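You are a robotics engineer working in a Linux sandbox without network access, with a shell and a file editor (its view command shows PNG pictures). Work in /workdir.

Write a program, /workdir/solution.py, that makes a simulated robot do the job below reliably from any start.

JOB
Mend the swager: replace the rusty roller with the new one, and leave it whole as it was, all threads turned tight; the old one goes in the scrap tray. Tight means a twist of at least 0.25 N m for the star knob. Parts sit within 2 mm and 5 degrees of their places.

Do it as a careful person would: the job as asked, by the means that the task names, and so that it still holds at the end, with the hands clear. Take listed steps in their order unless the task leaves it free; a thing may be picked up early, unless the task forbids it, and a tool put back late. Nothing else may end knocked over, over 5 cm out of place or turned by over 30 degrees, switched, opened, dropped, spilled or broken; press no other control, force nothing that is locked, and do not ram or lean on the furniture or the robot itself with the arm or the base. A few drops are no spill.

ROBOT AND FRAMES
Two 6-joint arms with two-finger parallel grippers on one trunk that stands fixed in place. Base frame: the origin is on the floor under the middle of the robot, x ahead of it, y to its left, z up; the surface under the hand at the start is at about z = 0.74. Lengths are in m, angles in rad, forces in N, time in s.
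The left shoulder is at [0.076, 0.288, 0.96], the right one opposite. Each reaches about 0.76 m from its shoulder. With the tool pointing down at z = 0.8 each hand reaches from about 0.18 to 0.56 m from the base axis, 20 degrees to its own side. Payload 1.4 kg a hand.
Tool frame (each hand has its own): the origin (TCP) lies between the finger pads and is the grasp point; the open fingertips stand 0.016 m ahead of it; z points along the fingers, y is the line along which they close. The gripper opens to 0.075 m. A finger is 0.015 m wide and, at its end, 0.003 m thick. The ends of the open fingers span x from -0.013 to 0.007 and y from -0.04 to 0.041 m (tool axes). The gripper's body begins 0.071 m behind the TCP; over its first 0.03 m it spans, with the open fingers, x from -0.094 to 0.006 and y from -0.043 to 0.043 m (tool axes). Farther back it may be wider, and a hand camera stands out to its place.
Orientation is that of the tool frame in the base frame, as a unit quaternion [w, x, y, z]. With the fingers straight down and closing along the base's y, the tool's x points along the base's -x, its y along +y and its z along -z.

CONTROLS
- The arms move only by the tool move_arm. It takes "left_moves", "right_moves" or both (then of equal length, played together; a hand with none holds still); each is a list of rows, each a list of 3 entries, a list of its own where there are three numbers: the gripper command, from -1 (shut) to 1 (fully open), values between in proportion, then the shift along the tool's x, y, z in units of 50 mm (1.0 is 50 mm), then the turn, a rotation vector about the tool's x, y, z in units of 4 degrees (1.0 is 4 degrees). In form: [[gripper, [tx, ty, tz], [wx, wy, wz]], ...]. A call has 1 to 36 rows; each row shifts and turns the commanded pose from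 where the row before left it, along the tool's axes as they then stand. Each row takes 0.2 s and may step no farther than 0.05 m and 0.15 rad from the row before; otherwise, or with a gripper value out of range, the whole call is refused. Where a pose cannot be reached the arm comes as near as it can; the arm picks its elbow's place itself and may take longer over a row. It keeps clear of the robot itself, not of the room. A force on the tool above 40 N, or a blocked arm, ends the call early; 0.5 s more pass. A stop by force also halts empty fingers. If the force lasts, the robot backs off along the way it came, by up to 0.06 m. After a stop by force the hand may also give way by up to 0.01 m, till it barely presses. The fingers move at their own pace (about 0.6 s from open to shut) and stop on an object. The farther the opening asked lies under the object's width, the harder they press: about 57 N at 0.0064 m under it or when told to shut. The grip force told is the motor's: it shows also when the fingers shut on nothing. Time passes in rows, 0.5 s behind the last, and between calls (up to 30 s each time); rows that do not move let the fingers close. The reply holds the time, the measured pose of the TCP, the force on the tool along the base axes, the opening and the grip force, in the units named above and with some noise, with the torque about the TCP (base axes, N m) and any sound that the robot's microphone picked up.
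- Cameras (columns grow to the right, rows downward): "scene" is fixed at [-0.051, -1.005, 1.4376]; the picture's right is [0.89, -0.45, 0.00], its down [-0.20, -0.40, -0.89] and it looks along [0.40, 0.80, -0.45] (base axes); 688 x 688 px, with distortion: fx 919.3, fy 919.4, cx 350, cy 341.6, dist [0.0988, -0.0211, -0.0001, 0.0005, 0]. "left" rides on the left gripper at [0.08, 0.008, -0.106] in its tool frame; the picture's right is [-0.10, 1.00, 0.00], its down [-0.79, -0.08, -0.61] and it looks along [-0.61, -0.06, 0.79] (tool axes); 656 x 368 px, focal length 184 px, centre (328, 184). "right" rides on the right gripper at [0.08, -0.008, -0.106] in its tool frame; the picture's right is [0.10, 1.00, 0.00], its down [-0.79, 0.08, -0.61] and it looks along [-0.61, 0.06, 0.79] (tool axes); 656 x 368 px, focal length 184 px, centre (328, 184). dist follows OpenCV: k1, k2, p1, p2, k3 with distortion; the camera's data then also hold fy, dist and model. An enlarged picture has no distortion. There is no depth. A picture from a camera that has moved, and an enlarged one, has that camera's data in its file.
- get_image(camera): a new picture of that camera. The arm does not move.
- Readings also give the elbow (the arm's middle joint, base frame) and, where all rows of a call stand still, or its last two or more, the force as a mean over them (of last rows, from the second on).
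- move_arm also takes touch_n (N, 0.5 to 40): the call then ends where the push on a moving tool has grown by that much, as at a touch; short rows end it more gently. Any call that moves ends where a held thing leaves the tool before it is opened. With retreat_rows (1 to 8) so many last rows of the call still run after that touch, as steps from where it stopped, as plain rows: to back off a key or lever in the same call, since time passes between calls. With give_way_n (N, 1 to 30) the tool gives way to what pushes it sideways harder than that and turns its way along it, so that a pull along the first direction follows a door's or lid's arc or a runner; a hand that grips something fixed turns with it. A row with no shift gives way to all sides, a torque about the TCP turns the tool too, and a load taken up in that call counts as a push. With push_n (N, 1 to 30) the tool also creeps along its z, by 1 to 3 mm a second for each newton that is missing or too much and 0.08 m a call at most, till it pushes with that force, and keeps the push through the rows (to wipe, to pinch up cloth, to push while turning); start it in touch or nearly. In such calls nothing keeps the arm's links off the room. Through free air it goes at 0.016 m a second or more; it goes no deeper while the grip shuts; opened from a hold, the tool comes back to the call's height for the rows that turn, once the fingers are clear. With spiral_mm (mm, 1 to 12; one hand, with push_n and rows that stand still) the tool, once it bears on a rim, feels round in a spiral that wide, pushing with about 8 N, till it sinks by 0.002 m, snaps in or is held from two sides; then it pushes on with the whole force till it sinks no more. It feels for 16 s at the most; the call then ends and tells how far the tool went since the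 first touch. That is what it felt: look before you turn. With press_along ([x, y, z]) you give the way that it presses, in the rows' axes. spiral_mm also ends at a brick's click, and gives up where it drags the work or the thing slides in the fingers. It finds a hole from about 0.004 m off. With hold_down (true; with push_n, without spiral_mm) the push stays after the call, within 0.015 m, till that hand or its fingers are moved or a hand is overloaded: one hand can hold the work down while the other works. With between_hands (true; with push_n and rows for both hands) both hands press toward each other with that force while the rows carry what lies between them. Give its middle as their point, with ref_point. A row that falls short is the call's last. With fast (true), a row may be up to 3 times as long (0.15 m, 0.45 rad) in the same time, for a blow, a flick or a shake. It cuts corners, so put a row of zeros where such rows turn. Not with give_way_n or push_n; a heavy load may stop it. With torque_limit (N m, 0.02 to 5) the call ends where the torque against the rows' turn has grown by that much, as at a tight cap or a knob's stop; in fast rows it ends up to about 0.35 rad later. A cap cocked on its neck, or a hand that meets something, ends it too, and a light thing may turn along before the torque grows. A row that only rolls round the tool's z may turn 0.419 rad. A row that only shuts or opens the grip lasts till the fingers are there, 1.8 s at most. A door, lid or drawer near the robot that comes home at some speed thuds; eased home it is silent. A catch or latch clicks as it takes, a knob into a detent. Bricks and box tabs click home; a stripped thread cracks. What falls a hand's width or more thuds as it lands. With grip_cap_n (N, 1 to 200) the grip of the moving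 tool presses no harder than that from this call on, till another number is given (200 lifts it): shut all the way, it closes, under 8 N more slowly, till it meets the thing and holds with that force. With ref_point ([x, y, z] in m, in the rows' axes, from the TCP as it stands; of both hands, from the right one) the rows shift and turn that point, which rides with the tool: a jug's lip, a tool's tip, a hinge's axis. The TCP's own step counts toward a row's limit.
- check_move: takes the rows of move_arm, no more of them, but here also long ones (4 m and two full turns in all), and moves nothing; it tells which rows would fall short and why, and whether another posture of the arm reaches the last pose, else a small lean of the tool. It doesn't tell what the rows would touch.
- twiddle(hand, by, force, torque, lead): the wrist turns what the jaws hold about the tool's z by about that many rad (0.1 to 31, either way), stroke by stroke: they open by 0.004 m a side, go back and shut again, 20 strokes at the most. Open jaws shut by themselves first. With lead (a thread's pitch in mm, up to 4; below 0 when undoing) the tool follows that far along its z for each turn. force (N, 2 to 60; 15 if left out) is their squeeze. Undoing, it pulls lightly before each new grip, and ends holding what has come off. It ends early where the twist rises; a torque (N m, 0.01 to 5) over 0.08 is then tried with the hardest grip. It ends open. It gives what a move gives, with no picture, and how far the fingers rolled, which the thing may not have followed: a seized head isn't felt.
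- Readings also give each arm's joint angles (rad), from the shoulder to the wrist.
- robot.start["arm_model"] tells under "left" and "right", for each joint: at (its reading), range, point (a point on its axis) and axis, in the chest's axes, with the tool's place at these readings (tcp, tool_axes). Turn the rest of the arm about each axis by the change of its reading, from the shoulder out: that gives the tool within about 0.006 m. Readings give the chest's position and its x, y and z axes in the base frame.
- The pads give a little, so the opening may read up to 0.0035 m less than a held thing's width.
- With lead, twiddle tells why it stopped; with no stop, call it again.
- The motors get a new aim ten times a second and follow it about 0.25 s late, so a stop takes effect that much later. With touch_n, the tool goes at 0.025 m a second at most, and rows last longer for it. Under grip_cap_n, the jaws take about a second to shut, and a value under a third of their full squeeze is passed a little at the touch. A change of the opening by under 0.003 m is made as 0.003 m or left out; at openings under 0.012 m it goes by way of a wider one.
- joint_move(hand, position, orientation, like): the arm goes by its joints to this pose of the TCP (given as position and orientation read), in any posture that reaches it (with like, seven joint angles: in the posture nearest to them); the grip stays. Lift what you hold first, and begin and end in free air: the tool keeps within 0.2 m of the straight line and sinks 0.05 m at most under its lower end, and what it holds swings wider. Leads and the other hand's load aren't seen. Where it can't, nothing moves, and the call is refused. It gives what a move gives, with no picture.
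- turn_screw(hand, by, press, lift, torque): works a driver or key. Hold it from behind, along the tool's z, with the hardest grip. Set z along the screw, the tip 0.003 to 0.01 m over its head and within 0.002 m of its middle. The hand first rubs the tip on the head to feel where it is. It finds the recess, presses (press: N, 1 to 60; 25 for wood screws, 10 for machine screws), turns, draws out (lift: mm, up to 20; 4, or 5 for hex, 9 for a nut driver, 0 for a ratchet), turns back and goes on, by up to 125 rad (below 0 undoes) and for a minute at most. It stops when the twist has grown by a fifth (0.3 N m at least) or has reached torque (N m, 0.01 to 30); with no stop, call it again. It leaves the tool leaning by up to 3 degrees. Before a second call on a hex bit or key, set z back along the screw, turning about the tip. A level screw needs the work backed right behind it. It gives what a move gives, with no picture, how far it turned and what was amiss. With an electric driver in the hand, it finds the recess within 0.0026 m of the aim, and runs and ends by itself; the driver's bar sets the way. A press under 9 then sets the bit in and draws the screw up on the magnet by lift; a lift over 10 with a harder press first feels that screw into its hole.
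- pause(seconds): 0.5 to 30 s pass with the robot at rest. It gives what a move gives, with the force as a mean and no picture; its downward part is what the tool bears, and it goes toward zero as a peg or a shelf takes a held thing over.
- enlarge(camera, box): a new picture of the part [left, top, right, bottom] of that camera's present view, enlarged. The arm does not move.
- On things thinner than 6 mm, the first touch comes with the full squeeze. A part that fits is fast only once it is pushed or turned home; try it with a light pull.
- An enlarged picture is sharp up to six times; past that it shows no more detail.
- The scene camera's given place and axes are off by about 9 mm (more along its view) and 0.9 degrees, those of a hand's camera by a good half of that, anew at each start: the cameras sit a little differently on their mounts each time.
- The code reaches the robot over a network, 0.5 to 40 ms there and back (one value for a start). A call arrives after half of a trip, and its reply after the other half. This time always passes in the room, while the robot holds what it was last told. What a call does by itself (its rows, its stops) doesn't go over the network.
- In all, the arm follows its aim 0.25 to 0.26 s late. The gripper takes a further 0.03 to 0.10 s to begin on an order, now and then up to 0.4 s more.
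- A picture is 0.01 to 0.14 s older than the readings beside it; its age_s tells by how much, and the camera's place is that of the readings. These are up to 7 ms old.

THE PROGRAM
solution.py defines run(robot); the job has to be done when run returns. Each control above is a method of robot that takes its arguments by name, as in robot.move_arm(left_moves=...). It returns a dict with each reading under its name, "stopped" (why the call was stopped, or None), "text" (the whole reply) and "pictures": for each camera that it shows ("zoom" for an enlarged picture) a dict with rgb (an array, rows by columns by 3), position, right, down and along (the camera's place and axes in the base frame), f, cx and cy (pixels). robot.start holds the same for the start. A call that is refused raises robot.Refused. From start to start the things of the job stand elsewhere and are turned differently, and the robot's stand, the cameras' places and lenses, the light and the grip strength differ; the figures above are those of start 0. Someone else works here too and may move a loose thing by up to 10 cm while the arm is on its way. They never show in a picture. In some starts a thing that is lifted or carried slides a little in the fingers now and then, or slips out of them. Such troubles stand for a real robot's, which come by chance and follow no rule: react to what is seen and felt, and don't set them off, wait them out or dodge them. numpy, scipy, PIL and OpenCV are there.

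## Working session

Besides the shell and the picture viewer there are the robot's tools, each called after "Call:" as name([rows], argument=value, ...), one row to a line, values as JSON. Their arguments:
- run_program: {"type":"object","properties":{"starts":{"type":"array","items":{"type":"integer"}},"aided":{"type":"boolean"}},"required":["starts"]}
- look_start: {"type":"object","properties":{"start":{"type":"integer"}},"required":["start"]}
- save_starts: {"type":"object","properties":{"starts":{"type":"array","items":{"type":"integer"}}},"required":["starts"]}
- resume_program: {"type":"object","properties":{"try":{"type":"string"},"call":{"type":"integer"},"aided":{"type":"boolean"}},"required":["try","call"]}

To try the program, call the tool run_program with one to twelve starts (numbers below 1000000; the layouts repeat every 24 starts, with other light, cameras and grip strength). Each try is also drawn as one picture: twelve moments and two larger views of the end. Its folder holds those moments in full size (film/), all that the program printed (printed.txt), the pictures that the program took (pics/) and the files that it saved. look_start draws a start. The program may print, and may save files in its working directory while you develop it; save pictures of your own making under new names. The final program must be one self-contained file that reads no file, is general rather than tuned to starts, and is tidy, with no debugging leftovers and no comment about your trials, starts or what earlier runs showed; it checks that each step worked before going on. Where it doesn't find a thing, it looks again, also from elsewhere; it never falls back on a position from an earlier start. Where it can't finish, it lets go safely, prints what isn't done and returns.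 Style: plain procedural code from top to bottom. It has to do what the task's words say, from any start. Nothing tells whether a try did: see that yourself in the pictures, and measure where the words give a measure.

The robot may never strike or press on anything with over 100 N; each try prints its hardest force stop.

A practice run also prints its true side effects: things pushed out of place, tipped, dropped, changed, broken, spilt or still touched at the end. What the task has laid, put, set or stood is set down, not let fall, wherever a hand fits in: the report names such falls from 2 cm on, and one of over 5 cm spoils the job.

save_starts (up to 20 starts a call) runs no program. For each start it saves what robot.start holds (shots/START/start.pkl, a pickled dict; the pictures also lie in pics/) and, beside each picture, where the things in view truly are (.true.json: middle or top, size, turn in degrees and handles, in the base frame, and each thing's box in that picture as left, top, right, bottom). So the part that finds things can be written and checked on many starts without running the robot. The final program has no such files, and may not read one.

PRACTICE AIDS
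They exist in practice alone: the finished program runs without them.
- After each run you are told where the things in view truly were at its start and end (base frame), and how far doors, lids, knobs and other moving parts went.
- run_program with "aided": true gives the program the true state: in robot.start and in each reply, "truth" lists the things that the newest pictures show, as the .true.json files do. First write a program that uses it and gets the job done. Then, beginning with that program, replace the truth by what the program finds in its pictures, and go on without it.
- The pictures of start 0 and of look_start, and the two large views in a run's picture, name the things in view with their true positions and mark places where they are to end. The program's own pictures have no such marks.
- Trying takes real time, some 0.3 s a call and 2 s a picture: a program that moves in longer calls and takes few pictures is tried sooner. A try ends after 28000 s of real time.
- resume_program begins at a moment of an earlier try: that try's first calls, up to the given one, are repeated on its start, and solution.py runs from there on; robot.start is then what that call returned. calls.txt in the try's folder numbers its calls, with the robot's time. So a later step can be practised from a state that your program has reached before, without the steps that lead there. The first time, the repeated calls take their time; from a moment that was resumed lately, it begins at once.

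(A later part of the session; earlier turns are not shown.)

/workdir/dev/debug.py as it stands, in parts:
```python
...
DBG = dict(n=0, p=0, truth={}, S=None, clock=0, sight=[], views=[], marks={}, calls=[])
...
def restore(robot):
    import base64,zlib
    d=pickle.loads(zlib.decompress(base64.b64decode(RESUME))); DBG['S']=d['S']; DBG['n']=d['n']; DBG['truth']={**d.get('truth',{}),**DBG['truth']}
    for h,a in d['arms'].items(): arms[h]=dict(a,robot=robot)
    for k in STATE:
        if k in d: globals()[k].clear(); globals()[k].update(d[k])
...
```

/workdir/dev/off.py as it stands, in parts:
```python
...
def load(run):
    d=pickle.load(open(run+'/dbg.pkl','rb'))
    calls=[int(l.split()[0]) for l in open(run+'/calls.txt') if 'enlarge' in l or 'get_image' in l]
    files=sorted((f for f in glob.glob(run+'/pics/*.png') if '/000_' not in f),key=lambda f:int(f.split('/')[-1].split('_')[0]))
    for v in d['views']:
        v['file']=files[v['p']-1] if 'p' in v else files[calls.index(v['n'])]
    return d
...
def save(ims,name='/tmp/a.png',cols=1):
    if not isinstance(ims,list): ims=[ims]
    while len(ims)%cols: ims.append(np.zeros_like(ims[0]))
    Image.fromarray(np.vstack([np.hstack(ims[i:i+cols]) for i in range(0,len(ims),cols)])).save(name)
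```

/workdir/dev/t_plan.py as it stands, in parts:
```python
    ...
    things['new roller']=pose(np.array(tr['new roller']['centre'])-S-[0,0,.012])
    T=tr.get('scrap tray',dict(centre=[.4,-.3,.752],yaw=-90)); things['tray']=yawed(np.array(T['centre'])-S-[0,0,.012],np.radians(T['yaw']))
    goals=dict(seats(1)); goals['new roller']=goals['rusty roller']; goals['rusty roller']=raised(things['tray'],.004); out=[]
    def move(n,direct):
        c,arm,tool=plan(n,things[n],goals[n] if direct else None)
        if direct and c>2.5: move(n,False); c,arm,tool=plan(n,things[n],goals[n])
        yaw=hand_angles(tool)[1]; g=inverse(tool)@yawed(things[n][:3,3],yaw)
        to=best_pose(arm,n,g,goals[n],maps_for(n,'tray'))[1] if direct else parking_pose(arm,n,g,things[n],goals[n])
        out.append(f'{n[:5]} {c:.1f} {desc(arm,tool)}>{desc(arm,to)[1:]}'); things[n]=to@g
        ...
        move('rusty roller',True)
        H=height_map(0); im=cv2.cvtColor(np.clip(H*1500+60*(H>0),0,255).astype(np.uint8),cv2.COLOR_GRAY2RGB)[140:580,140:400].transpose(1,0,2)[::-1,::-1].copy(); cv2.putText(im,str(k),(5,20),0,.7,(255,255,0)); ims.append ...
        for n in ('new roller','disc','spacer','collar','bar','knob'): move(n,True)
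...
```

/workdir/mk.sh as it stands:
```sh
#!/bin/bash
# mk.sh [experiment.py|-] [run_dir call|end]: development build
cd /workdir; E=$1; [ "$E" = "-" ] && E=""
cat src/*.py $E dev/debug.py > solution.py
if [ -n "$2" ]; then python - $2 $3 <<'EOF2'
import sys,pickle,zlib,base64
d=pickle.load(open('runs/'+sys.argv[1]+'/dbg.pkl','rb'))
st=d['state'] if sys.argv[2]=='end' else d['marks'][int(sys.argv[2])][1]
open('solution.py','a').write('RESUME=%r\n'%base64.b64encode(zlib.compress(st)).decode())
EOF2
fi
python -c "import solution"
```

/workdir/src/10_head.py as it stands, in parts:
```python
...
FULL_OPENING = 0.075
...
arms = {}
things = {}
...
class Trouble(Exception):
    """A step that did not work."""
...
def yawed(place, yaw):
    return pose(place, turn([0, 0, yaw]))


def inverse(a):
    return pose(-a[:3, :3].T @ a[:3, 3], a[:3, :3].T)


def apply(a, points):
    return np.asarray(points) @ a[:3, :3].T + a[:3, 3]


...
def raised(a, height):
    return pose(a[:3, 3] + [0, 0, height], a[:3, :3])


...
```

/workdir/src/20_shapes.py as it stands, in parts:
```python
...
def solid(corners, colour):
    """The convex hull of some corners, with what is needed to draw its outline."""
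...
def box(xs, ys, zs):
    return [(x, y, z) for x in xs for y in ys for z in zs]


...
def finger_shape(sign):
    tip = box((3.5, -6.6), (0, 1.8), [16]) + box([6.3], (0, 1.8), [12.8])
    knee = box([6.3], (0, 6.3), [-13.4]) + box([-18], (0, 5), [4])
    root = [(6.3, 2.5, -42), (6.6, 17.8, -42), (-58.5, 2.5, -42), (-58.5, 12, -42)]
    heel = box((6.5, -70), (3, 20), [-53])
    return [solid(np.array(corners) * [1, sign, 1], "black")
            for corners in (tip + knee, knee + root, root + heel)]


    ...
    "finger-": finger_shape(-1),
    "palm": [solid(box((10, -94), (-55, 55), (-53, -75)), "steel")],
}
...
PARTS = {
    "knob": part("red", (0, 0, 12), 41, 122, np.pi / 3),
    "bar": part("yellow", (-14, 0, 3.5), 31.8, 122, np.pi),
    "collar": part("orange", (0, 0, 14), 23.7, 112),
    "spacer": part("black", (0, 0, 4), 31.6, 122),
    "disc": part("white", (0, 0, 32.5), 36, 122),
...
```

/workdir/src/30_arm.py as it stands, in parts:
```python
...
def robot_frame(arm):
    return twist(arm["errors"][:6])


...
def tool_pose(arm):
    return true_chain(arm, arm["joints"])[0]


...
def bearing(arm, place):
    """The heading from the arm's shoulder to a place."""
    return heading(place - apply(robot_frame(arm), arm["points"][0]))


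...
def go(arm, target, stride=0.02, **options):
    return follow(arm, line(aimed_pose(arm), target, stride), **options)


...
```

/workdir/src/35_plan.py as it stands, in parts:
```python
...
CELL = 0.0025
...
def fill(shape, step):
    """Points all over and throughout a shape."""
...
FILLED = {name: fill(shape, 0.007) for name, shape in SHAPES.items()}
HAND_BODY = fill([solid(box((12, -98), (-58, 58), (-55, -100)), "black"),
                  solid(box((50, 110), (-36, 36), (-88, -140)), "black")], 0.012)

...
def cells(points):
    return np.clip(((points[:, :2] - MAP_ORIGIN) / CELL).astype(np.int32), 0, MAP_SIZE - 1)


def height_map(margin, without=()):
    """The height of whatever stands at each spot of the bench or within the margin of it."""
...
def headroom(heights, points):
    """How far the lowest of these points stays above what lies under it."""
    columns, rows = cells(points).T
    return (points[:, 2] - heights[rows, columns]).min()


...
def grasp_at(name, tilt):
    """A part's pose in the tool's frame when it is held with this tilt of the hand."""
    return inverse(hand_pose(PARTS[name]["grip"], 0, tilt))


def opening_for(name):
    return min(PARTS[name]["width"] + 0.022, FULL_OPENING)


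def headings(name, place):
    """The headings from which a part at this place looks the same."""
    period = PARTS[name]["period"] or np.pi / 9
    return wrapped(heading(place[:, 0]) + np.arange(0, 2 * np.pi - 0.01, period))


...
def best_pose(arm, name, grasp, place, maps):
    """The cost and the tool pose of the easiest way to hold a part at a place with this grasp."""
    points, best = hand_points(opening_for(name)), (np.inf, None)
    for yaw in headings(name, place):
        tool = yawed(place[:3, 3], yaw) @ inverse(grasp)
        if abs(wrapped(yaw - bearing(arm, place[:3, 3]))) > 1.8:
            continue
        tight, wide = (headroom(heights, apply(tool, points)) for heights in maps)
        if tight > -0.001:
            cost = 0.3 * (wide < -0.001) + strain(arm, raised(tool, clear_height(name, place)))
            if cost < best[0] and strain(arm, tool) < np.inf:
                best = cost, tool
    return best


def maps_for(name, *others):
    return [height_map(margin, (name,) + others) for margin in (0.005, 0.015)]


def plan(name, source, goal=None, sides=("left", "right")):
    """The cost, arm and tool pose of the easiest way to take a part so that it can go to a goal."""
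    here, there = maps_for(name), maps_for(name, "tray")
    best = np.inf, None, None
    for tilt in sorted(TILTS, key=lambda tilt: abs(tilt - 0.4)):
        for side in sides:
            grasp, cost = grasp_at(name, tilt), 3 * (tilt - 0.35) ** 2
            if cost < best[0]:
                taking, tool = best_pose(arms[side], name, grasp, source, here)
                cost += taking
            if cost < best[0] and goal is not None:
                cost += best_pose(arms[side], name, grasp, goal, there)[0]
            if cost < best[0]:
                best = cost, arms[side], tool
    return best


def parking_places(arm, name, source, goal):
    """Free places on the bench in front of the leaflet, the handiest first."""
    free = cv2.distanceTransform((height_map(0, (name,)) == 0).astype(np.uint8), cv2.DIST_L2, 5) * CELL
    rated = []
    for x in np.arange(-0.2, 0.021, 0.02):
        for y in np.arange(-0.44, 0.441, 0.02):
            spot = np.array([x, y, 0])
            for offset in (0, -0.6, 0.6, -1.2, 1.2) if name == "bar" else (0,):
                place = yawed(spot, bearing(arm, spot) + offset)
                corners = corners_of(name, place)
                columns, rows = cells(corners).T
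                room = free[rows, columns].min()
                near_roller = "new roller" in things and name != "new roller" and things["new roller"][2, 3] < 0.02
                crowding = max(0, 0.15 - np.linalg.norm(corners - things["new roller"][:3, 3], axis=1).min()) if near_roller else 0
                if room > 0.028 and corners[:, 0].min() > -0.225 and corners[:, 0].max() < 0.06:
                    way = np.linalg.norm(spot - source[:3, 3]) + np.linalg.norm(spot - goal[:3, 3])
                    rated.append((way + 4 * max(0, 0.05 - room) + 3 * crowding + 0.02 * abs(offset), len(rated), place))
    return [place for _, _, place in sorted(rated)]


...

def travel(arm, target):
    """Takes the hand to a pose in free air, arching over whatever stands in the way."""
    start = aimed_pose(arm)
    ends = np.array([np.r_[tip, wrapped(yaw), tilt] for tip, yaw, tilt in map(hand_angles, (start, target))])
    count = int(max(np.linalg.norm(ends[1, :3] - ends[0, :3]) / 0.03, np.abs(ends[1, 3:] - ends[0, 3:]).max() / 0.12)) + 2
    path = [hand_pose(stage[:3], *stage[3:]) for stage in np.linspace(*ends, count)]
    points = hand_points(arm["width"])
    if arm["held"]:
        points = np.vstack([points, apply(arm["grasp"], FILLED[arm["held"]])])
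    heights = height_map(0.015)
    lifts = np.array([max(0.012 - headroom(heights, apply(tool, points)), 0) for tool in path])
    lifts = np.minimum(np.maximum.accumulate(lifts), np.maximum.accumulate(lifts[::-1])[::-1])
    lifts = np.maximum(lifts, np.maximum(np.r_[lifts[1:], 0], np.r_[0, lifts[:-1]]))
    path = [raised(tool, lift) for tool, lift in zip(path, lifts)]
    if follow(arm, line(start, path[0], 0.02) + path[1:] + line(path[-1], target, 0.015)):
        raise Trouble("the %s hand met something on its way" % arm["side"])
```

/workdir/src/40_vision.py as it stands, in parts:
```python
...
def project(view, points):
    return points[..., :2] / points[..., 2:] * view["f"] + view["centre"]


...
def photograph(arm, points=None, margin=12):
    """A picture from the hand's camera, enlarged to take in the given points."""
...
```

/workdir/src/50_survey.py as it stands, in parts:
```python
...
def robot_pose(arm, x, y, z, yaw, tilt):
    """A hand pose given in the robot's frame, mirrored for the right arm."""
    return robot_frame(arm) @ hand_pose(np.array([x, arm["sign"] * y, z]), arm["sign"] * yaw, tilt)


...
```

View /tmp/a.png

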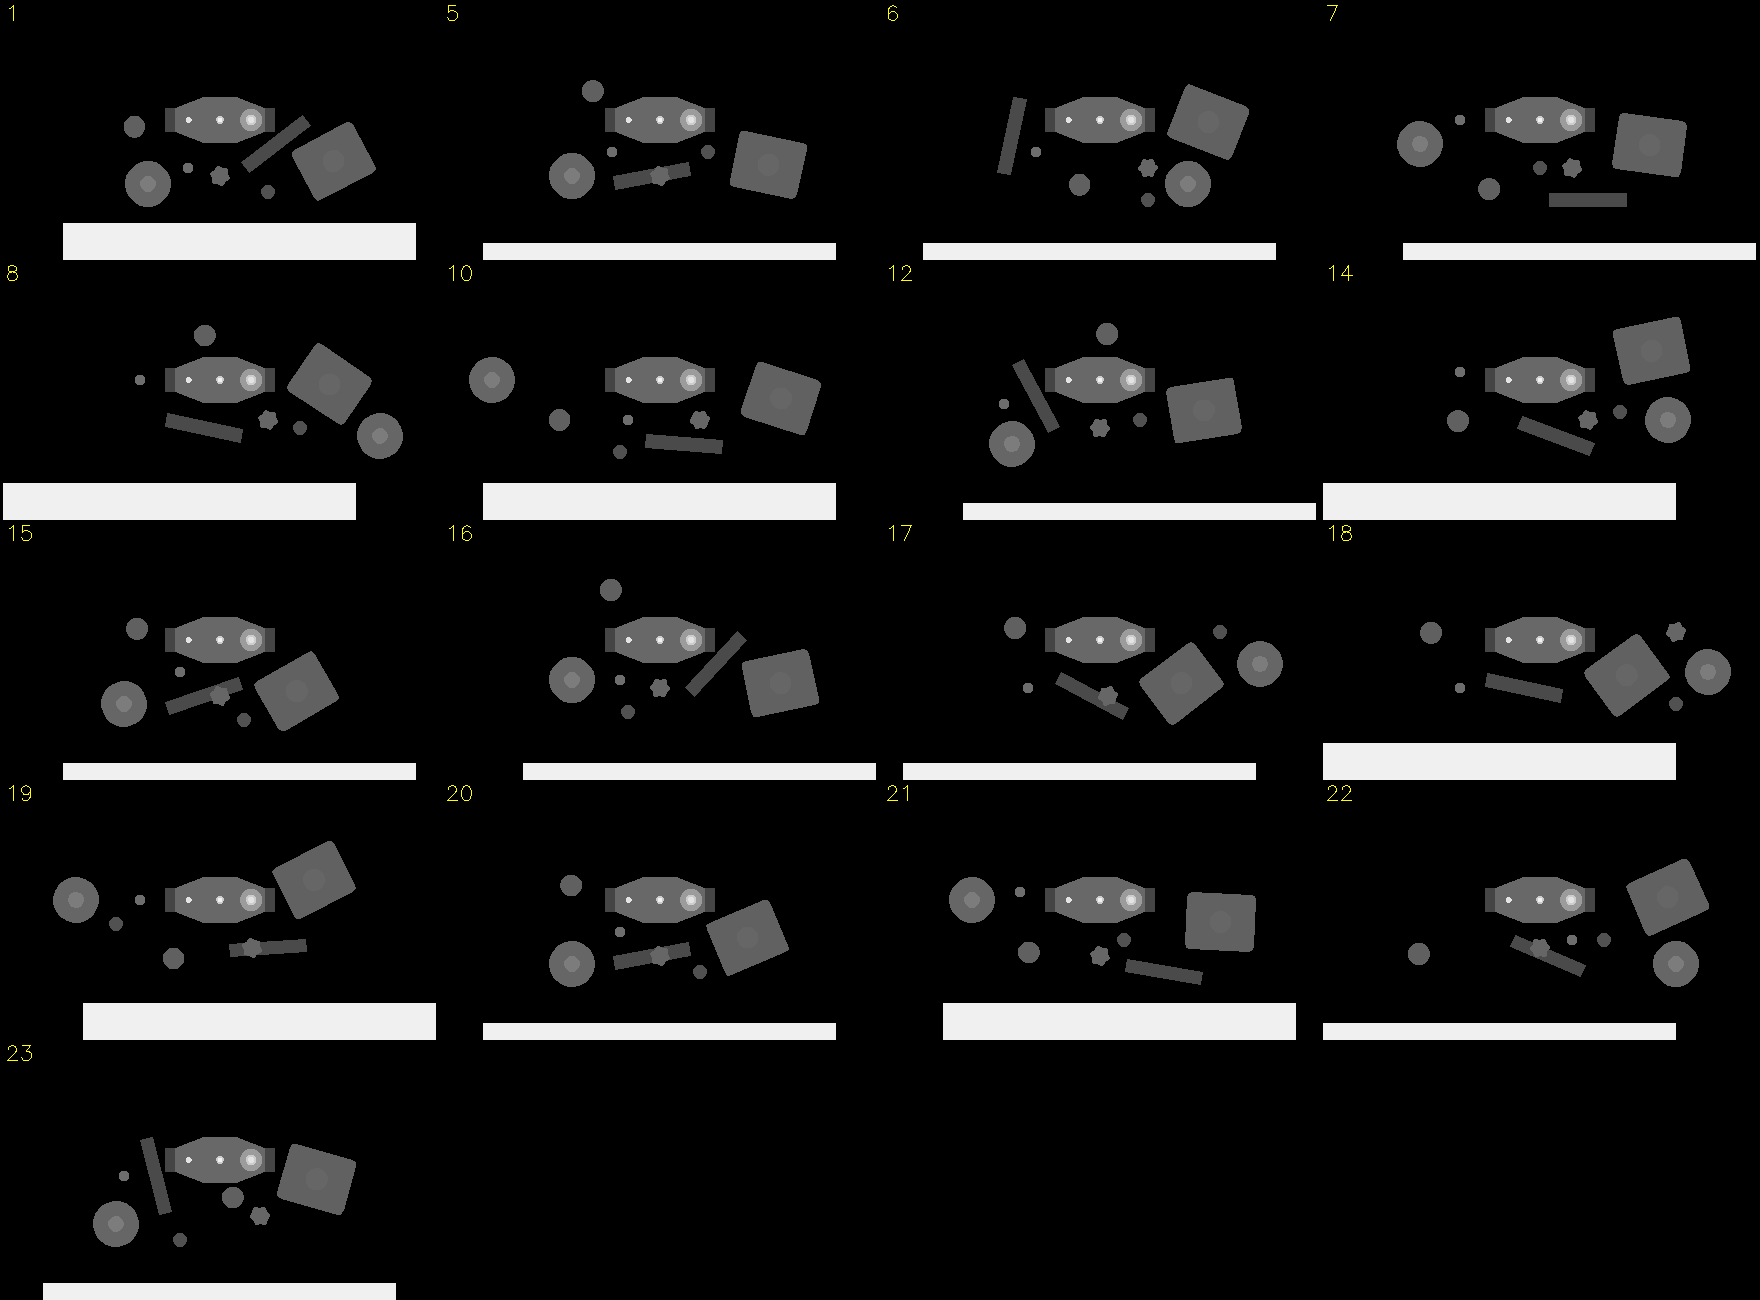

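```bash
cd /workdir; python - <<'EOF'
s=open('src/35_plan.py').read()
i=s.index('def parking_places'); j=s.index('def travel')
s=s[:i]+'''def parking_places(arm, name, goal):
    """Free places on the bench in front of the leaflet.

    The rollers only change hands and go near their goal; other parts leave that room free.
    """
    free = cv2.distanceTransform((height_map(0, (name,)) == 0).astype(np.uint8), cv2.DIST_L2, 5) * CELL
    rated = []
    for spot in np.array(box(np.arange(-0.2, 0.021, 0.02), np.arange(-0.48, 0.481, 0.02), [0])):
        sideways = abs(spot[1] - robot_frame(arm)[1, 3])
        for offset in (0, -0.5, 0.5, -1, 1, -1.5, 1.5) if name == "bar" else (0,):
            place = yawed(spot, bearing(arm, spot) + offset)
            points = apply(place, FILLED[name][::3])
            columns, rows = cells(points).T
            room = free[rows, columns].min()
            if room > 0.026 and -0.225 < points[:, 0].min() and points[:, 0].max() < 0.06 and (
                    np.abs(points[:, 1]).max() < 0.5 and sideways < 0.5):
                rating = np.linalg.norm(spot - goal[:3, 3]) if "roller" in name else -sideways
                rated.append((rating + 3 * max(0, 0.04 - room) + 0.02 * abs(offset), len(rated), place))
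    return [place for _, _, place in sorted(rated)]


def parking_pose(arm, name, grasp, goal, refused=()):
    """A tool pose that stands a part on the bench where it can be fetched for its goal."""
    maps, places = maps_for(name), parking_places(arm, name, goal)
    for limit in (0.25, 1.5):
        for place in places:
            if all(np.linalg.norm(place[:2, 3] - spot[:2]) > 0.06 for spot in refused):
                cost, tool = best_pose(arm, name, grasp, place, maps)
                if cost < limit and plan(name, tool @ grasp, goal)[1]:
                    return tool
    raise Trouble("there is no room on the bench for the " + name)


'''+s[j:]
s=s.replace('''grasp, cost = grasp_at(name, tilt), 3 * (tilt - 0.35) ** 2''','''grasp, cost = grasp_at(name, tilt), 3 * (tilt - 0.35) ** 2 + 0.2 * (side == "right")''')
open('src/35_plan.py','w').write(s)
s=open('dev/t_plan.py').read()
s=s.replace("parking_pose(arm,n,g,things[n],goals[n])","parking_pose(arm,n,g,goals[n])").replace("[140:580,140:400]","[130:590,160:360]").replace("c>2.5","c>1.2")
open('dev/t_plan.py','w').write(s)
EOF
cd dev; python t_plan.py | cut -c1-250
```

```text
0 [0.48 0.  ] 3s rusty 0.0 l(0,78) dy0.1 t0.3>(-180,-159) dy0.0 t0.3 | rusty 0.3 r(-180,-159) dy0.5 t0.3>(-67,-270) dy0.1 t0.3 | new r 0.0 l(49,267) dy0.1 t0.3>(0,78) dy0.1 t0.3
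1 [0.43 0.05] 2s rusty 0.2 l(0,78) dy0.1 t0.6>(-102,-284) dy0.0 t0.6 | new r 0.0 l(-17,214) dy0.1 t0.3>(0,78) dy0.1 t0.3
2 [0.48 0.1 ] 1s rusty 0.8 l(0,78) dy-0.1 t0.8>(9,-294) dy0.0 t0.8 | new r 0.0 l(115,175) dy0.0 t0.4>(0,77) dy-0.1 t0.4
3 [0.43 0.  ] 3s rusty 0.0 l(0,78) dy-0.2 t0.4>(-100,-179) dy0.0 t0.4 | rusty 0.2 r(-100,-179) dy0.3 t0.3>(36,-301) dy-0.1 t0.3 | new r 0.0 l(123,166) dy-0.1 t0.4>(0,78) dy-0.2 t0.4
4 [ 0.43 -0.05] 31s FAIL Trouble('there is no room on the bench for the rusty roller')
5 [0.48 0.  ] 3s rusty 0.7 l(0,78) dy0.1 t0.8>(-111,-271) dy-0.0 t0.8 | new r 0.0 l(72,168) dy-0.1 t0.4>(0,77) dy0.1 t0.4
6 [0.48 0.  ] 4s rusty 0.0 l(0,78) dy0.1 t0.3>(-120,-139) dy0.0 t0.3 | rusty 0.2 r(-120,-139) dy-0.1 t0.3>(-4,-271) dy0.1 t0.3 | new r 0.0 l(-161,51) dy-0.3 t0.3>(0,77) dy0.1 t0.3
7 [0.48 0.1 ] 1s rusty 0.2 l(0,78) dy-0.1 t0.6>(-63,-274) dy-0.1 t0.6 | new r 0.2 l(-173,127) dy-0.8 t0.3>(0,78) dy-0.1 t0.3
8 [ 0.43 -0.1 ] 3s rusty 0.2 r(0,78) dy0.4 t0.3>(-11,-274) dy0.1 t0.3 | new r 0.8 r(111,37) dy0.9 t0.5>(0,78) dy-0.6 t0.5
9 [0.43 0.  ] 3s rusty 0.0 l(0,78) dy-0.2 t0.4>(-100,-179) dy0.0 t0.4 | rusty 0.2 r(-100,-179) dy0.3 t0.3>(29,-260) dy0.1 t0.3 | FAIL TypeError("'NoneType' object is not subscriptable")
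10 [0.43 0.  ] 2s rusty 0.0 l(0,78) dy-0.2 t0.4>(-160,-199) dy-0.3 t0.4 | rusty 0.4 r(-160,-199) dy0.8 t0.3>(-45,-303) dy-0.1 t0.3 | new r 0.1 l(-99,251) dy-0.2 t0.2>(0,78) dy0.2 t0.2
11 [0.43 0.  ] 3s rusty 0.0 l(0,78) dy-0.2 t0.4>(-100,-179) dy0.0 t0.4 | rusty 0.2 r(-100,-179) dy0.3 t0.3>(38,-307) dy-0.1 t0.3 | new r 0.8 l(122,-46) dy-0.8 t0.8>(0,78) dy-0.2 t0.8
12 [0.48 0.1 ] 1s rusty 0.1 l(0,78) dy-0.1 t0.5>(-75,-260) dy-0.1 t0.5 | new r 0.6 l(114,-18) dy-0.7 t0.6>(0,78) dy-0.1 t0.6
13 [ 0.43 -0.05] 3s rusty 0.2 l(0,78) dy-0.1 t0.6>(-117,-191) dy0.1 t0.6 | new r 0.0 l(-72,337) dy0.0 t0.3>(0,78) dy0.3 t0.3
14 [ 0.43 -0.1 ] 4s rusty 0.2 r(0,78) dy0.4 t0.3>(73,-279) dy-0.1 t0.3 | new r 0.0 l(-102,205) dy-0.4 t0.4>(0,77) dy0.0 t0.4
15 [0.48 0.05] 2s rusty 0.0 l(0,78) dy0.0 t0.4>(-128,-192) dy-0.1 t0.4 | new r 0.0 l(28,207) dy0.1 t0.3>(0,78) dy0.0 t0.3
16 [0.48 0.1 ] 1s rusty 0.2 l(0,78) dy-0.1 t0.6>(-107,-301) dy0.0 t0.6 | new r 0.1 l(125,123) dy-0.2 t0.5>(0,78) dy-0.1 t0.5
17 [ 0.48 -0.05] 5s rusty 0.6 r(0,78) dy-0.7 t0.6>(-107,-204) dy-0.7 t0.6 | new r 0.0 l(30,212) dy-0.1 t0.4>(0,78) dy-0.1 t0.4
18 [ 0.43 -0.1 ] 3s rusty 0.3 r(0,78) dy0.4 t0.3>(-87,-217) dy0.2 t0.3 | new r 0.0 l(18,271) dy-0.0 t0.4>(0,77) dy0.0 t0.4
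19 [0.43 0.1 ] 1s rusty 0.3 l(0,78) dy-0.0 t0.6>(49,-235) dy0.1 t0.6 | new r 0.3 l(-146,115) dy-1.0 t0.3>(0,77) dy-0.0 t0.3
20 [0.48 0.  ] 3s rusty 0.4 l(0,78) dy0.1 t0.7>(-93,-219) dy-0.2 t0.7 | new r 0.0 l(36,222) dy0.2 t0.3>(0,78) dy0.1 t0.3
21 [0.43 0.05] 2s rusty 0.6 l(0,78) dy0.1 t0.8>(-54,-301) dy0.1 t0.8 | new r 0.2 l(-131,178) dy-0.8 t0.3>(0,77) dy0.1 t0.3
22 [ 0.48 -0.1 ] 3s rusty 0.2 r(0,78) dy0.5 t0.4>(6,-319) dy0.2 t0.4 | new r 0.2 l(-135,303) dy-0.4 t0.4>(0,78) dy-0.0 t0.4
23 [0.48 0.  ] 3s rusty 0.9 l(0,78) dy0.1 t0.8>(-47,-242) dy0.2 t0.8 | new r 0.1 l(-93,-32) dy0.8 t0.4>(0,77) dy0.1 t0.4
```

View /tmp/a.png

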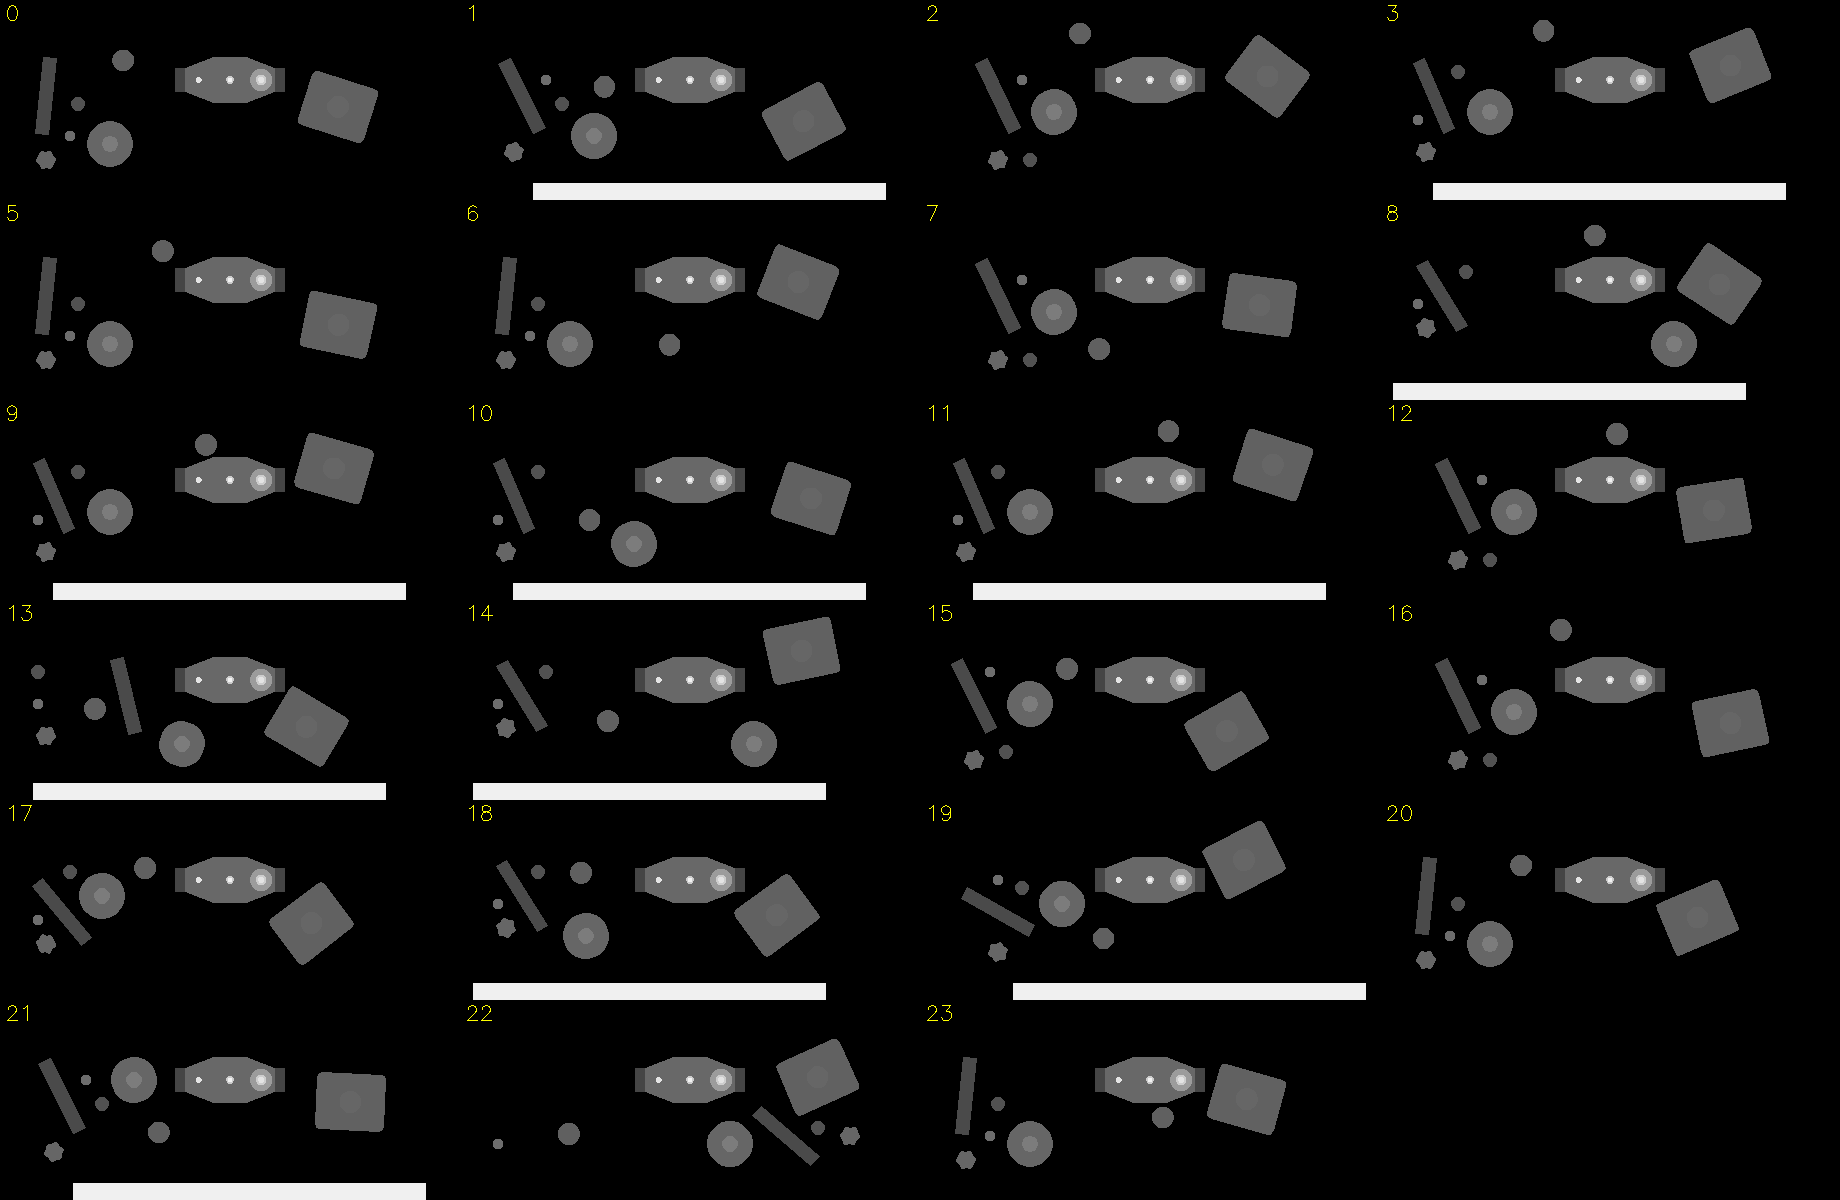

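```bash
cd /workdir; cat > dev/x4.py <<'EOF'
def run(robot):
    restore(robot); arm=arms['left']; R=arms['right']
    for a in arms.values(): a['aim']=a['joints']
    go(arm,raised(tool_pose(arm),.03)); go(arm,robot_pose(arm,.36,.12,.93,0,.0),.04)
    R['errors'][:6]=arm['errors'][:6]
    go(R,robot_pose(R,.33,.13,.97,-1.45,.85),.04)
    for yaw,tilt in ((0,0),(1.2,0.1),(0,.5)):
        go(arm,robot_pose(arm,.36,.12,.93,yaw,tilt)); T=tool_pose(arm)
        photograph(R,apply(T,box((-.1,.13),(-.05,.05),(.02,-.2)))); DBG['views'][-1]['other']=T
EOF
./mk.sh dev/x4.py 010_start5 end
```

```text
(no output)
```

Call:
resume_program(try="010_start5", call=247)

```text
start 5: the program ran to its end; ended at 407 s after 9 calls; force stops 0; side effects: swager knob is still touched; picture: runs/013_start5/film.png
truly, at the start (base frame, m): new roller middle [0.552, 0.168, 0.752], turned -11.0 degrees; black roller middle [0.48, -0.078, 0.792], turned -90.0 degrees; beading disc middle [0.48, 0.0, 0.801], turned -90.0 degrees; ring spacer middle [0.48, 0.0, 0.83], turned -90.0 degrees; bronze collar middle [0.48, 0.078, 0.82], turned -90.0 degrees; bronze collar middle [0.48, -0.078, 0.82], turned -90.0 degrees; bridge bar middle [0.48, 0.0, 0.843], turned -90.0 degrees; star knob middle [0.48, 0.0, 0.862], turned -90.0 degrees; rusty roller middle [0.48, 0.078, 0.792], turned -90.0 degrees; scrap tray top [0.368, -0.271, 0.744], turned -102.0 degrees; scrap tray middle [0.368, -0.271, 0.752], turned -102.0 degrees
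truly, at the end (base frame, m): new roller middle [0.552, 0.168, 0.752], turned -11.0 degrees; black roller middle [0.48, -0.078, 0.792], turned -90.0 degrees; beading disc middle [0.48, 0.0, 0.801], turned -90.0 degrees; ring spacer middle [0.48, 0.0, 0.83], turned -90.0 degrees; bronze collar middle [0.48, 0.078, 0.82], turned -90.0 degrees; bronze collar middle [0.48, -0.078, 0.82], turned -90.0 degrees; bridge bar middle [0.48, 0.0, 0.843], turned -90.0 degrees; star knob middle [0.349, 0.115, 0.934], turned -30.0 degrees; rusty roller middle [0.48, 0.078, 0.792], turned -90.0 degrees; scrap tray top [0.368, -0.271, 0.744], turned -102.0 degrees; scrap tray middle [0.368, -0.271, 0.752], turned -102.0 degrees; leaflet middle [0.755, 0.025, 0.873], turned -101.0 degrees
[256 407s] real time 18
```

```bash
cd /workdir/dev; python - <<'EOF'
from off import *
d=load('../runs/013_start5'); ims=[]
files=sorted(glob.glob('../runs/013_start5/pics/*zoom.png'))[-3:]
for v,f in zip(d['views'],files):
    im=np.array(Image.open(f).convert('RGB')); im=cv2.resize((255*(im/255)**.6).astype(np.uint8),None,fx=2,fy=2,interpolation=cv2.INTER_CUBIC)
    X=inverse(v['eye'])@v['other']
    for x in range(-100,141,20):
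        for z in range(-220,21,20):
            p=project(v,apply(X,np.array([x,0,z])/1000))*2
            cv2.circle(im,tuple(p.astype(int)),4 if x%100==0 and z%100==0 else 2,(255,0,0) if x or z else (0,255,0),-1)
    ims.append(im[::-1,::-1][:,250:1100])
save(ims[:2],cols=2)
EOF
```

```text
(no output)
```

View /tmp/a.png

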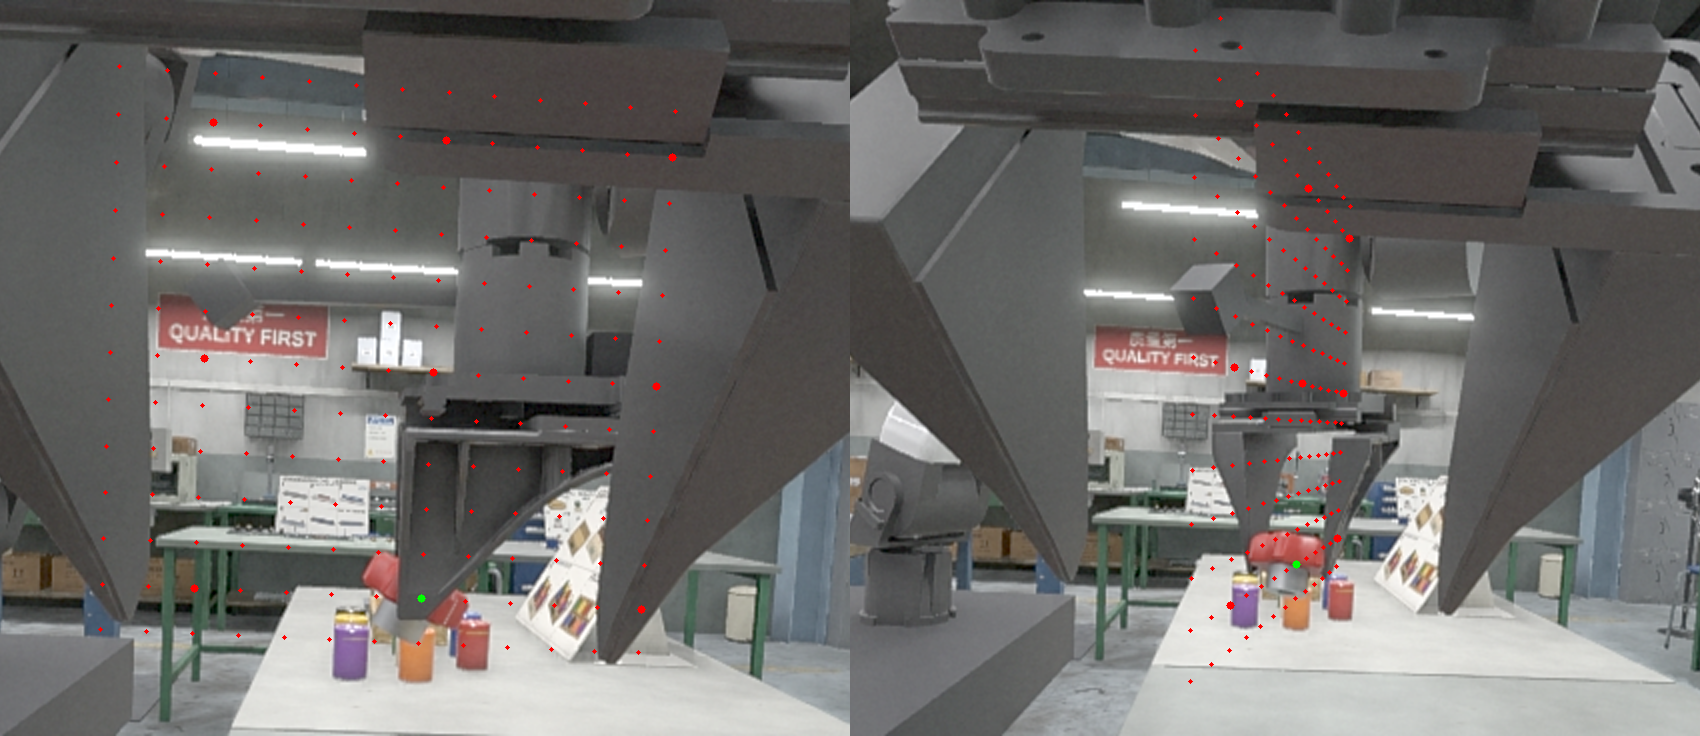

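```bash
cd /workdir; python - <<'EOF'
s=open('src/35_plan.py').read()
s=s.replace('''HAND_BODY = fill([solid(box((12, -98), (-58, 58), (-55, -100)), "black"),
                  solid(box((50, 110), (-36, 36), (-88, -140)), "black")], 0.012)''','''HAND_BODY = fill([solid(box((12, -98), (-60, 60), (-67, -100)), "black"),
                  solid(box((0, 80), (-16, 16), (-110, -140)), "black"),
                  solid(box((72, 116), (-30, 30), (-100, -145)), "black")], 0.01)''')
s=s.replace('''min(PARTS[name]["width"] + 0.022, FULL_OPENING)''','''PARTS[name]["width"] + 0.016''')
s=s.replace('''        tight, wide = (headroom(heights, apply(tool, points)) for heights in maps)
        if tight > -0.001:
            cost = 0.3 * (wide < -0.001) + strain''','''        touching = [headroom(heights, apply(tool, points)) < -0.001 for heights in maps]
        if not touching[0]:
            cost = 0.5 * touching[1] + 0.25 * touching[2] + strain''')
s=s.replace("for margin in (0.005, 0.015)]","for margin in (0.003, 0.008, 0.016)]").replace("np.pi / 9","np.pi / 12")
s=s.replace("np.abs(points[:, 1]).max() < 0.5 and sideways < 0.5","np.abs(points[:, 1]).max() < 0.5 and sideways < 0.47")
open('src/35_plan.py','w').write(s)
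s=open('src/20_shapes.py').read()
s=s.replace("heel = box((6.5, -70), (3, 20), [-53])","heel = box((6.5, -85), (3, 22), [-70])").replace("(-53, -75)","(-68, -100)")
open('src/20_shapes.py','w').write(s)
s=open('dev/t_plan.py').read()
s=s.replace("dict(centre=[.4,-.3,.752],yaw=-90)","dict(centre=[.47,-.35,.752],yaw=-90)")
open('dev/t_plan.py','w').write(s)
EOF
cd dev; python t_plan.py 4 8 9 11 12 22 23| cut -c1-900
```

```text
4 [ 0.43 -0.05] 5s knob 0.0 l(0,0) dy-0.3 t0.4>(-140,460) dy1.0 t0.4 | bar 0.2 l(0,14) dy-0.8 t0.4>(-70,410) dy0.5 t0.4 | colla 0.3 l(0,78) dy0.1 t0.3>(-80,480) dy0.0 t0.3 | space 0.3 l(0,0) dy-0.0 t0.4>(19,400) dy0.0 t0.4 | disc 0.1 l(0,0) dy-0.0 t0.4>(-160,-159) dy-0.3 t0.4 | rusty 0.0 l(0,78) dy0.1 t0.3>(-120,-39) dy0.0 t0.3 | rusty 0.2 r(-120,-39) dy0.4 t0.3>(39,-300) dy0.1 t0.3 | new r 0.0 l(-75,247) dy0.1 t0.3>(0,78) dy0.1 t0.3 | disc 0.1 l(-160,-159) dy-0.3 t0.5>(0,0) dy-0.0 t0.5 | space 0.3 l(19,400) dy0.0 t0.4>(0,0) dy-0.0 t0.4 | colla 0.3 l(-80,480) dy0.0 t0.3>(0,78) dy0.1 t0.3 | bar 0.2 l(-70,410) dy0.5 t0.4>(0,14) dy-0.8 t0.4 | knob 0.3 l(-140,460) dy1.0 t0.4>(0,0) dy-0.3 t0.4
8 [ 0.43 -0.1 ] 4s knob 0.1 l(0,0) dy-0.2 t0.5>(-120,460) dy1.0 t0.5 | bar 0.3 l(0,13) dy-0.8 t0.6>(-51,412) dy0.5 t0.6 | colla 0.3 l(0,78) dy-0.1 t0.4>(-60,480) dy0.0 t0.4 | space 0.3 l(0,0) dy0.0 t0.5>(19,360) dy0.0 t0.5 | disc 0.2 l(0,0) dy0.0 t0.6>(-160,-159) dy-0.3 t0.6 | rusty 0.2 r(0,78) dy-0.1 t0.3>(-11,-274) dy-0.1 t0.3 | new r 0.5 r(111,37) dy0.8 t0.4>(0,78) dy-0.4 t0.4 | disc 0.3 l(-160,-159) dy-0.3 t0.6>(0,0) dy0.0 t0.6 | space 0.3 l(19,360) dy0.0 t0.5>(0,0) dy0.0 t0.5 | colla 0.3 l(-60,480) dy0.0 t0.4>(0,78) dy-0.1 t0.4 | bar 0.4 l(-51,412) dy0.5 t0.6>(0,14) dy-0.8 t0.6 | knob 0.4 l(-120,460) dy1.0 t0.5>(0,0) dy-0.2 t0.5
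9 [0.43 0.  ] 5s knob 0.0 l(0,0) dy-0.4 t0.4>(-180,460) dy1.0 t0.4 | bar 0.1 l(0,14) dy-0.9 t0.4>(-52,434) dy-0.0 t0.4 | colla 0.3 l(0,78) dy0.0 t0.3>(0,380) dy0.0 t0.3 | space 0.3 l(0,0) dy-0.1 t0.3>(-60,360) dy0.0 t0.3 | disc 0.0 l(0,0) dy-0.1 t0.4>(-120,260) dy-0.8 t0.4 | rusty 0.0 l(0,78) dy0.0 t0.3>(-100,-159) dy0.0 t0.3 | rusty 0.2 r(-100,-159) dy0.3 t0.3>(29,-260) dy-0.1 t0.3 | new r 0.8 l(88,60) dy0.7 t0.4>(0,77) dy0.0 t0.4 | disc 0.2 l(-120,260) dy-0.8 t0.3>(0,0) dy-0.1 t0.3 | space 0.3 l(-60,360) dy0.0 t0.3>(0,0) dy-0.1 t0.3 | colla 0.3 l(0,380) dy0.0 t0.3>(0,77) dy0.0 t0.3 | bar 0.1 l(-52,434) dy0.0 t0.3>(0,14) dy-0.9 t0.3 | knob 0.2 l(-180,460) dy1.0 t0.3>(0,0) dy-0.4 t0.3
11 [0.43 0.  ] 5s knob 0.0 l(0,0) dy-0.4 t0.4>(-180,460) dy1.0 t0.4 | bar 0.1 l(0,14) dy-0.9 t0.4>(-52,434) dy0.0 t0.4 | colla 0.3 l(0,78) dy0.0 t0.3>(0,380) dy0.0 t0.3 | space 0.3 l(0,0) dy-0.1 t0.3>(-60,360) dy0.0 t0.3 | disc 0.0 l(0,0) dy-0.1 t0.4>(-120,260) dy-0.8 t0.4 | rusty 0.0 l(0,78) dy0.0 t0.3>(-100,-159) dy0.0 t0.3 | rusty 0.2 r(-100,-159) dy0.3 t0.3>(38,-307) dy-0.0 t0.3 | new r 0.9 l(122,-46) dy-0.7 t0.7>(0,78) dy0.0 t0.7 | disc 0.2 l(-120,260) dy-0.8 t0.3>(0,0) dy-0.1 t0.3 | space 0.3 l(-60,360) dy0.0 t0.3>(0,0) dy-0.1 t0.3 | colla 0.3 l(0,380) dy0.0 t0.3>(0,78) dy0.0 t0.3 | bar 0.1 l(-52,434) dy0.0 t0.3>(0,14) dy-0.9 t0.3 | knob 0.2 l(-180,460) dy1.0 t0.3>(0,0) dy-0.4 t0.3
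12 [0.48 0.1 ] 2s knob 0.0 l(0,0) dy0.4 t0.3>(-200,360) dy1.0 t0.3 | bar 0.2 l(0,14) dy-1.2 t0.4>(-52,354) dy0.0 t0.4 | colla 0.3 l(0,78) dy0.0 t0.3>(0,300) dy0.0 t0.3 | space 0.3 l(0,0) dy-0.1 t0.3>(-180,280) dy0.8 t0.3 | disc 0.0 l(0,0) dy-0.1 t0.3>(-80,220) dy0.0 t0.3 | rusty 0.1 l(0,78) dy0.0 t0.5>(-75,-260) dy0.0 t0.5 | new r 0.6 l(114,-18) dy-0.7 t0.6>(0,78) dy0.0 t0.6 | disc 0.0 l(-80,220) dy0.0 t0.3>(0,0) dy-0.1 t0.3 | space 0.4 l(-180,280) dy0.8 t0.3>(0,0) dy-0.1 t0.3 | colla 0.3 l(0,300) dy0.0 t0.3>(0,78) dy0.0 t0.3 | bar 0.2 l(-52,354) dy0.0 t0.4>(0,14) dy-1.2 t0.4 | knob 0.2 l(-200,360) dy1.0 t0.3>(0,0) dy0.4 t0.3
22 [ 0.48 -0.1 ] 5s knob 0.2 r(0,0) dy-0.4 t0.3>(-140,-359) dy0.0 t0.3 | bar 0.7 r(0,-13) dy1.2 t0.1>(-149,-250) dy1.0 t0.1 | colla 0.3 l(0,78) dy0.1 t0.5>(-160,480) dy0.8 t0.5 | space 0.5 r(0,0) dy0.1 t0.3>(-180,-179) dy1.0 t0.3 | disc 0.2 r(0,0) dy0.1 t0.3>(-140,-79) dy0.0 t0.3 | rusty 0.2 r(0,78) dy-0.3 t0.4>(7,-319) dy-0.1 t0.4 | new r 0.2 l(-135,303) dy-0.5 t0.5>(0,78) dy0.1 t0.5 | disc 0.2 r(-140,-79) dy0.0 t0.3>(0,0) dy0.1 t0.3 | space 0.7 r(-180,-179) dy1.0 t0.3>(0,0) dy0.1 t0.3 | colla 0.5 l(-160,480) dy0.8 t0.5>(0,78) dy0.1 t0.5 | bar 0.8 r(-149,-250) dy1.0 t0.1>(0,-14) dy1.2 t0.1 | knob 0.2 r(-140,-359) dy0.0 t0.3>(0,0) dy-0.4 t0.3
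23 [0.48 0.  ] 5s knob 0.1 l(0,0) dy-0.4 t0.5>(-200,460) dy-1.0 t0.5 | bar 0.3 l(0,14) dy-1.0 t0.5>(-53,461) dy-0.5 t0.5 | colla 0.3 l(0,78) dy-0.0 t0.3>(-140,400) dy0.3 t0.3 | space 0.3 l(0,0) dy0.1 t0.4>(-60,380) dy0.0 t0.4 | disc 0.1 l(0,0) dy0.1 t0.5>(-160,300) dy-1.0 t0.5 | rusty 0.9 l(0,78) dy-0.0 t0.8>(-47,-242) dy-0.1 t0.8 | new r 0.0 l(-93,-32) dy0.5 t0.4>(0,78) dy-0.0 t0.4 | disc 0.3 l(-160,300) dy-1.0 t0.5>(0,0) dy0.1 t0.5 | space 0.3 l(-60,380) dy0.0 t0.4>(0,0) dy0.1 t0.4 | colla 0.3 l(-140,400) dy0.3 t0.3>(0,78) dy-0.0 t0.3 | bar 0.3 l(-53,461) dy-0.5 t0.5>(0,14) dy-1.0 t0.5 | knob 0.3 l(-200,460) dy-1.0 t0.5>(0,0) dy-0.4 t0.5
```

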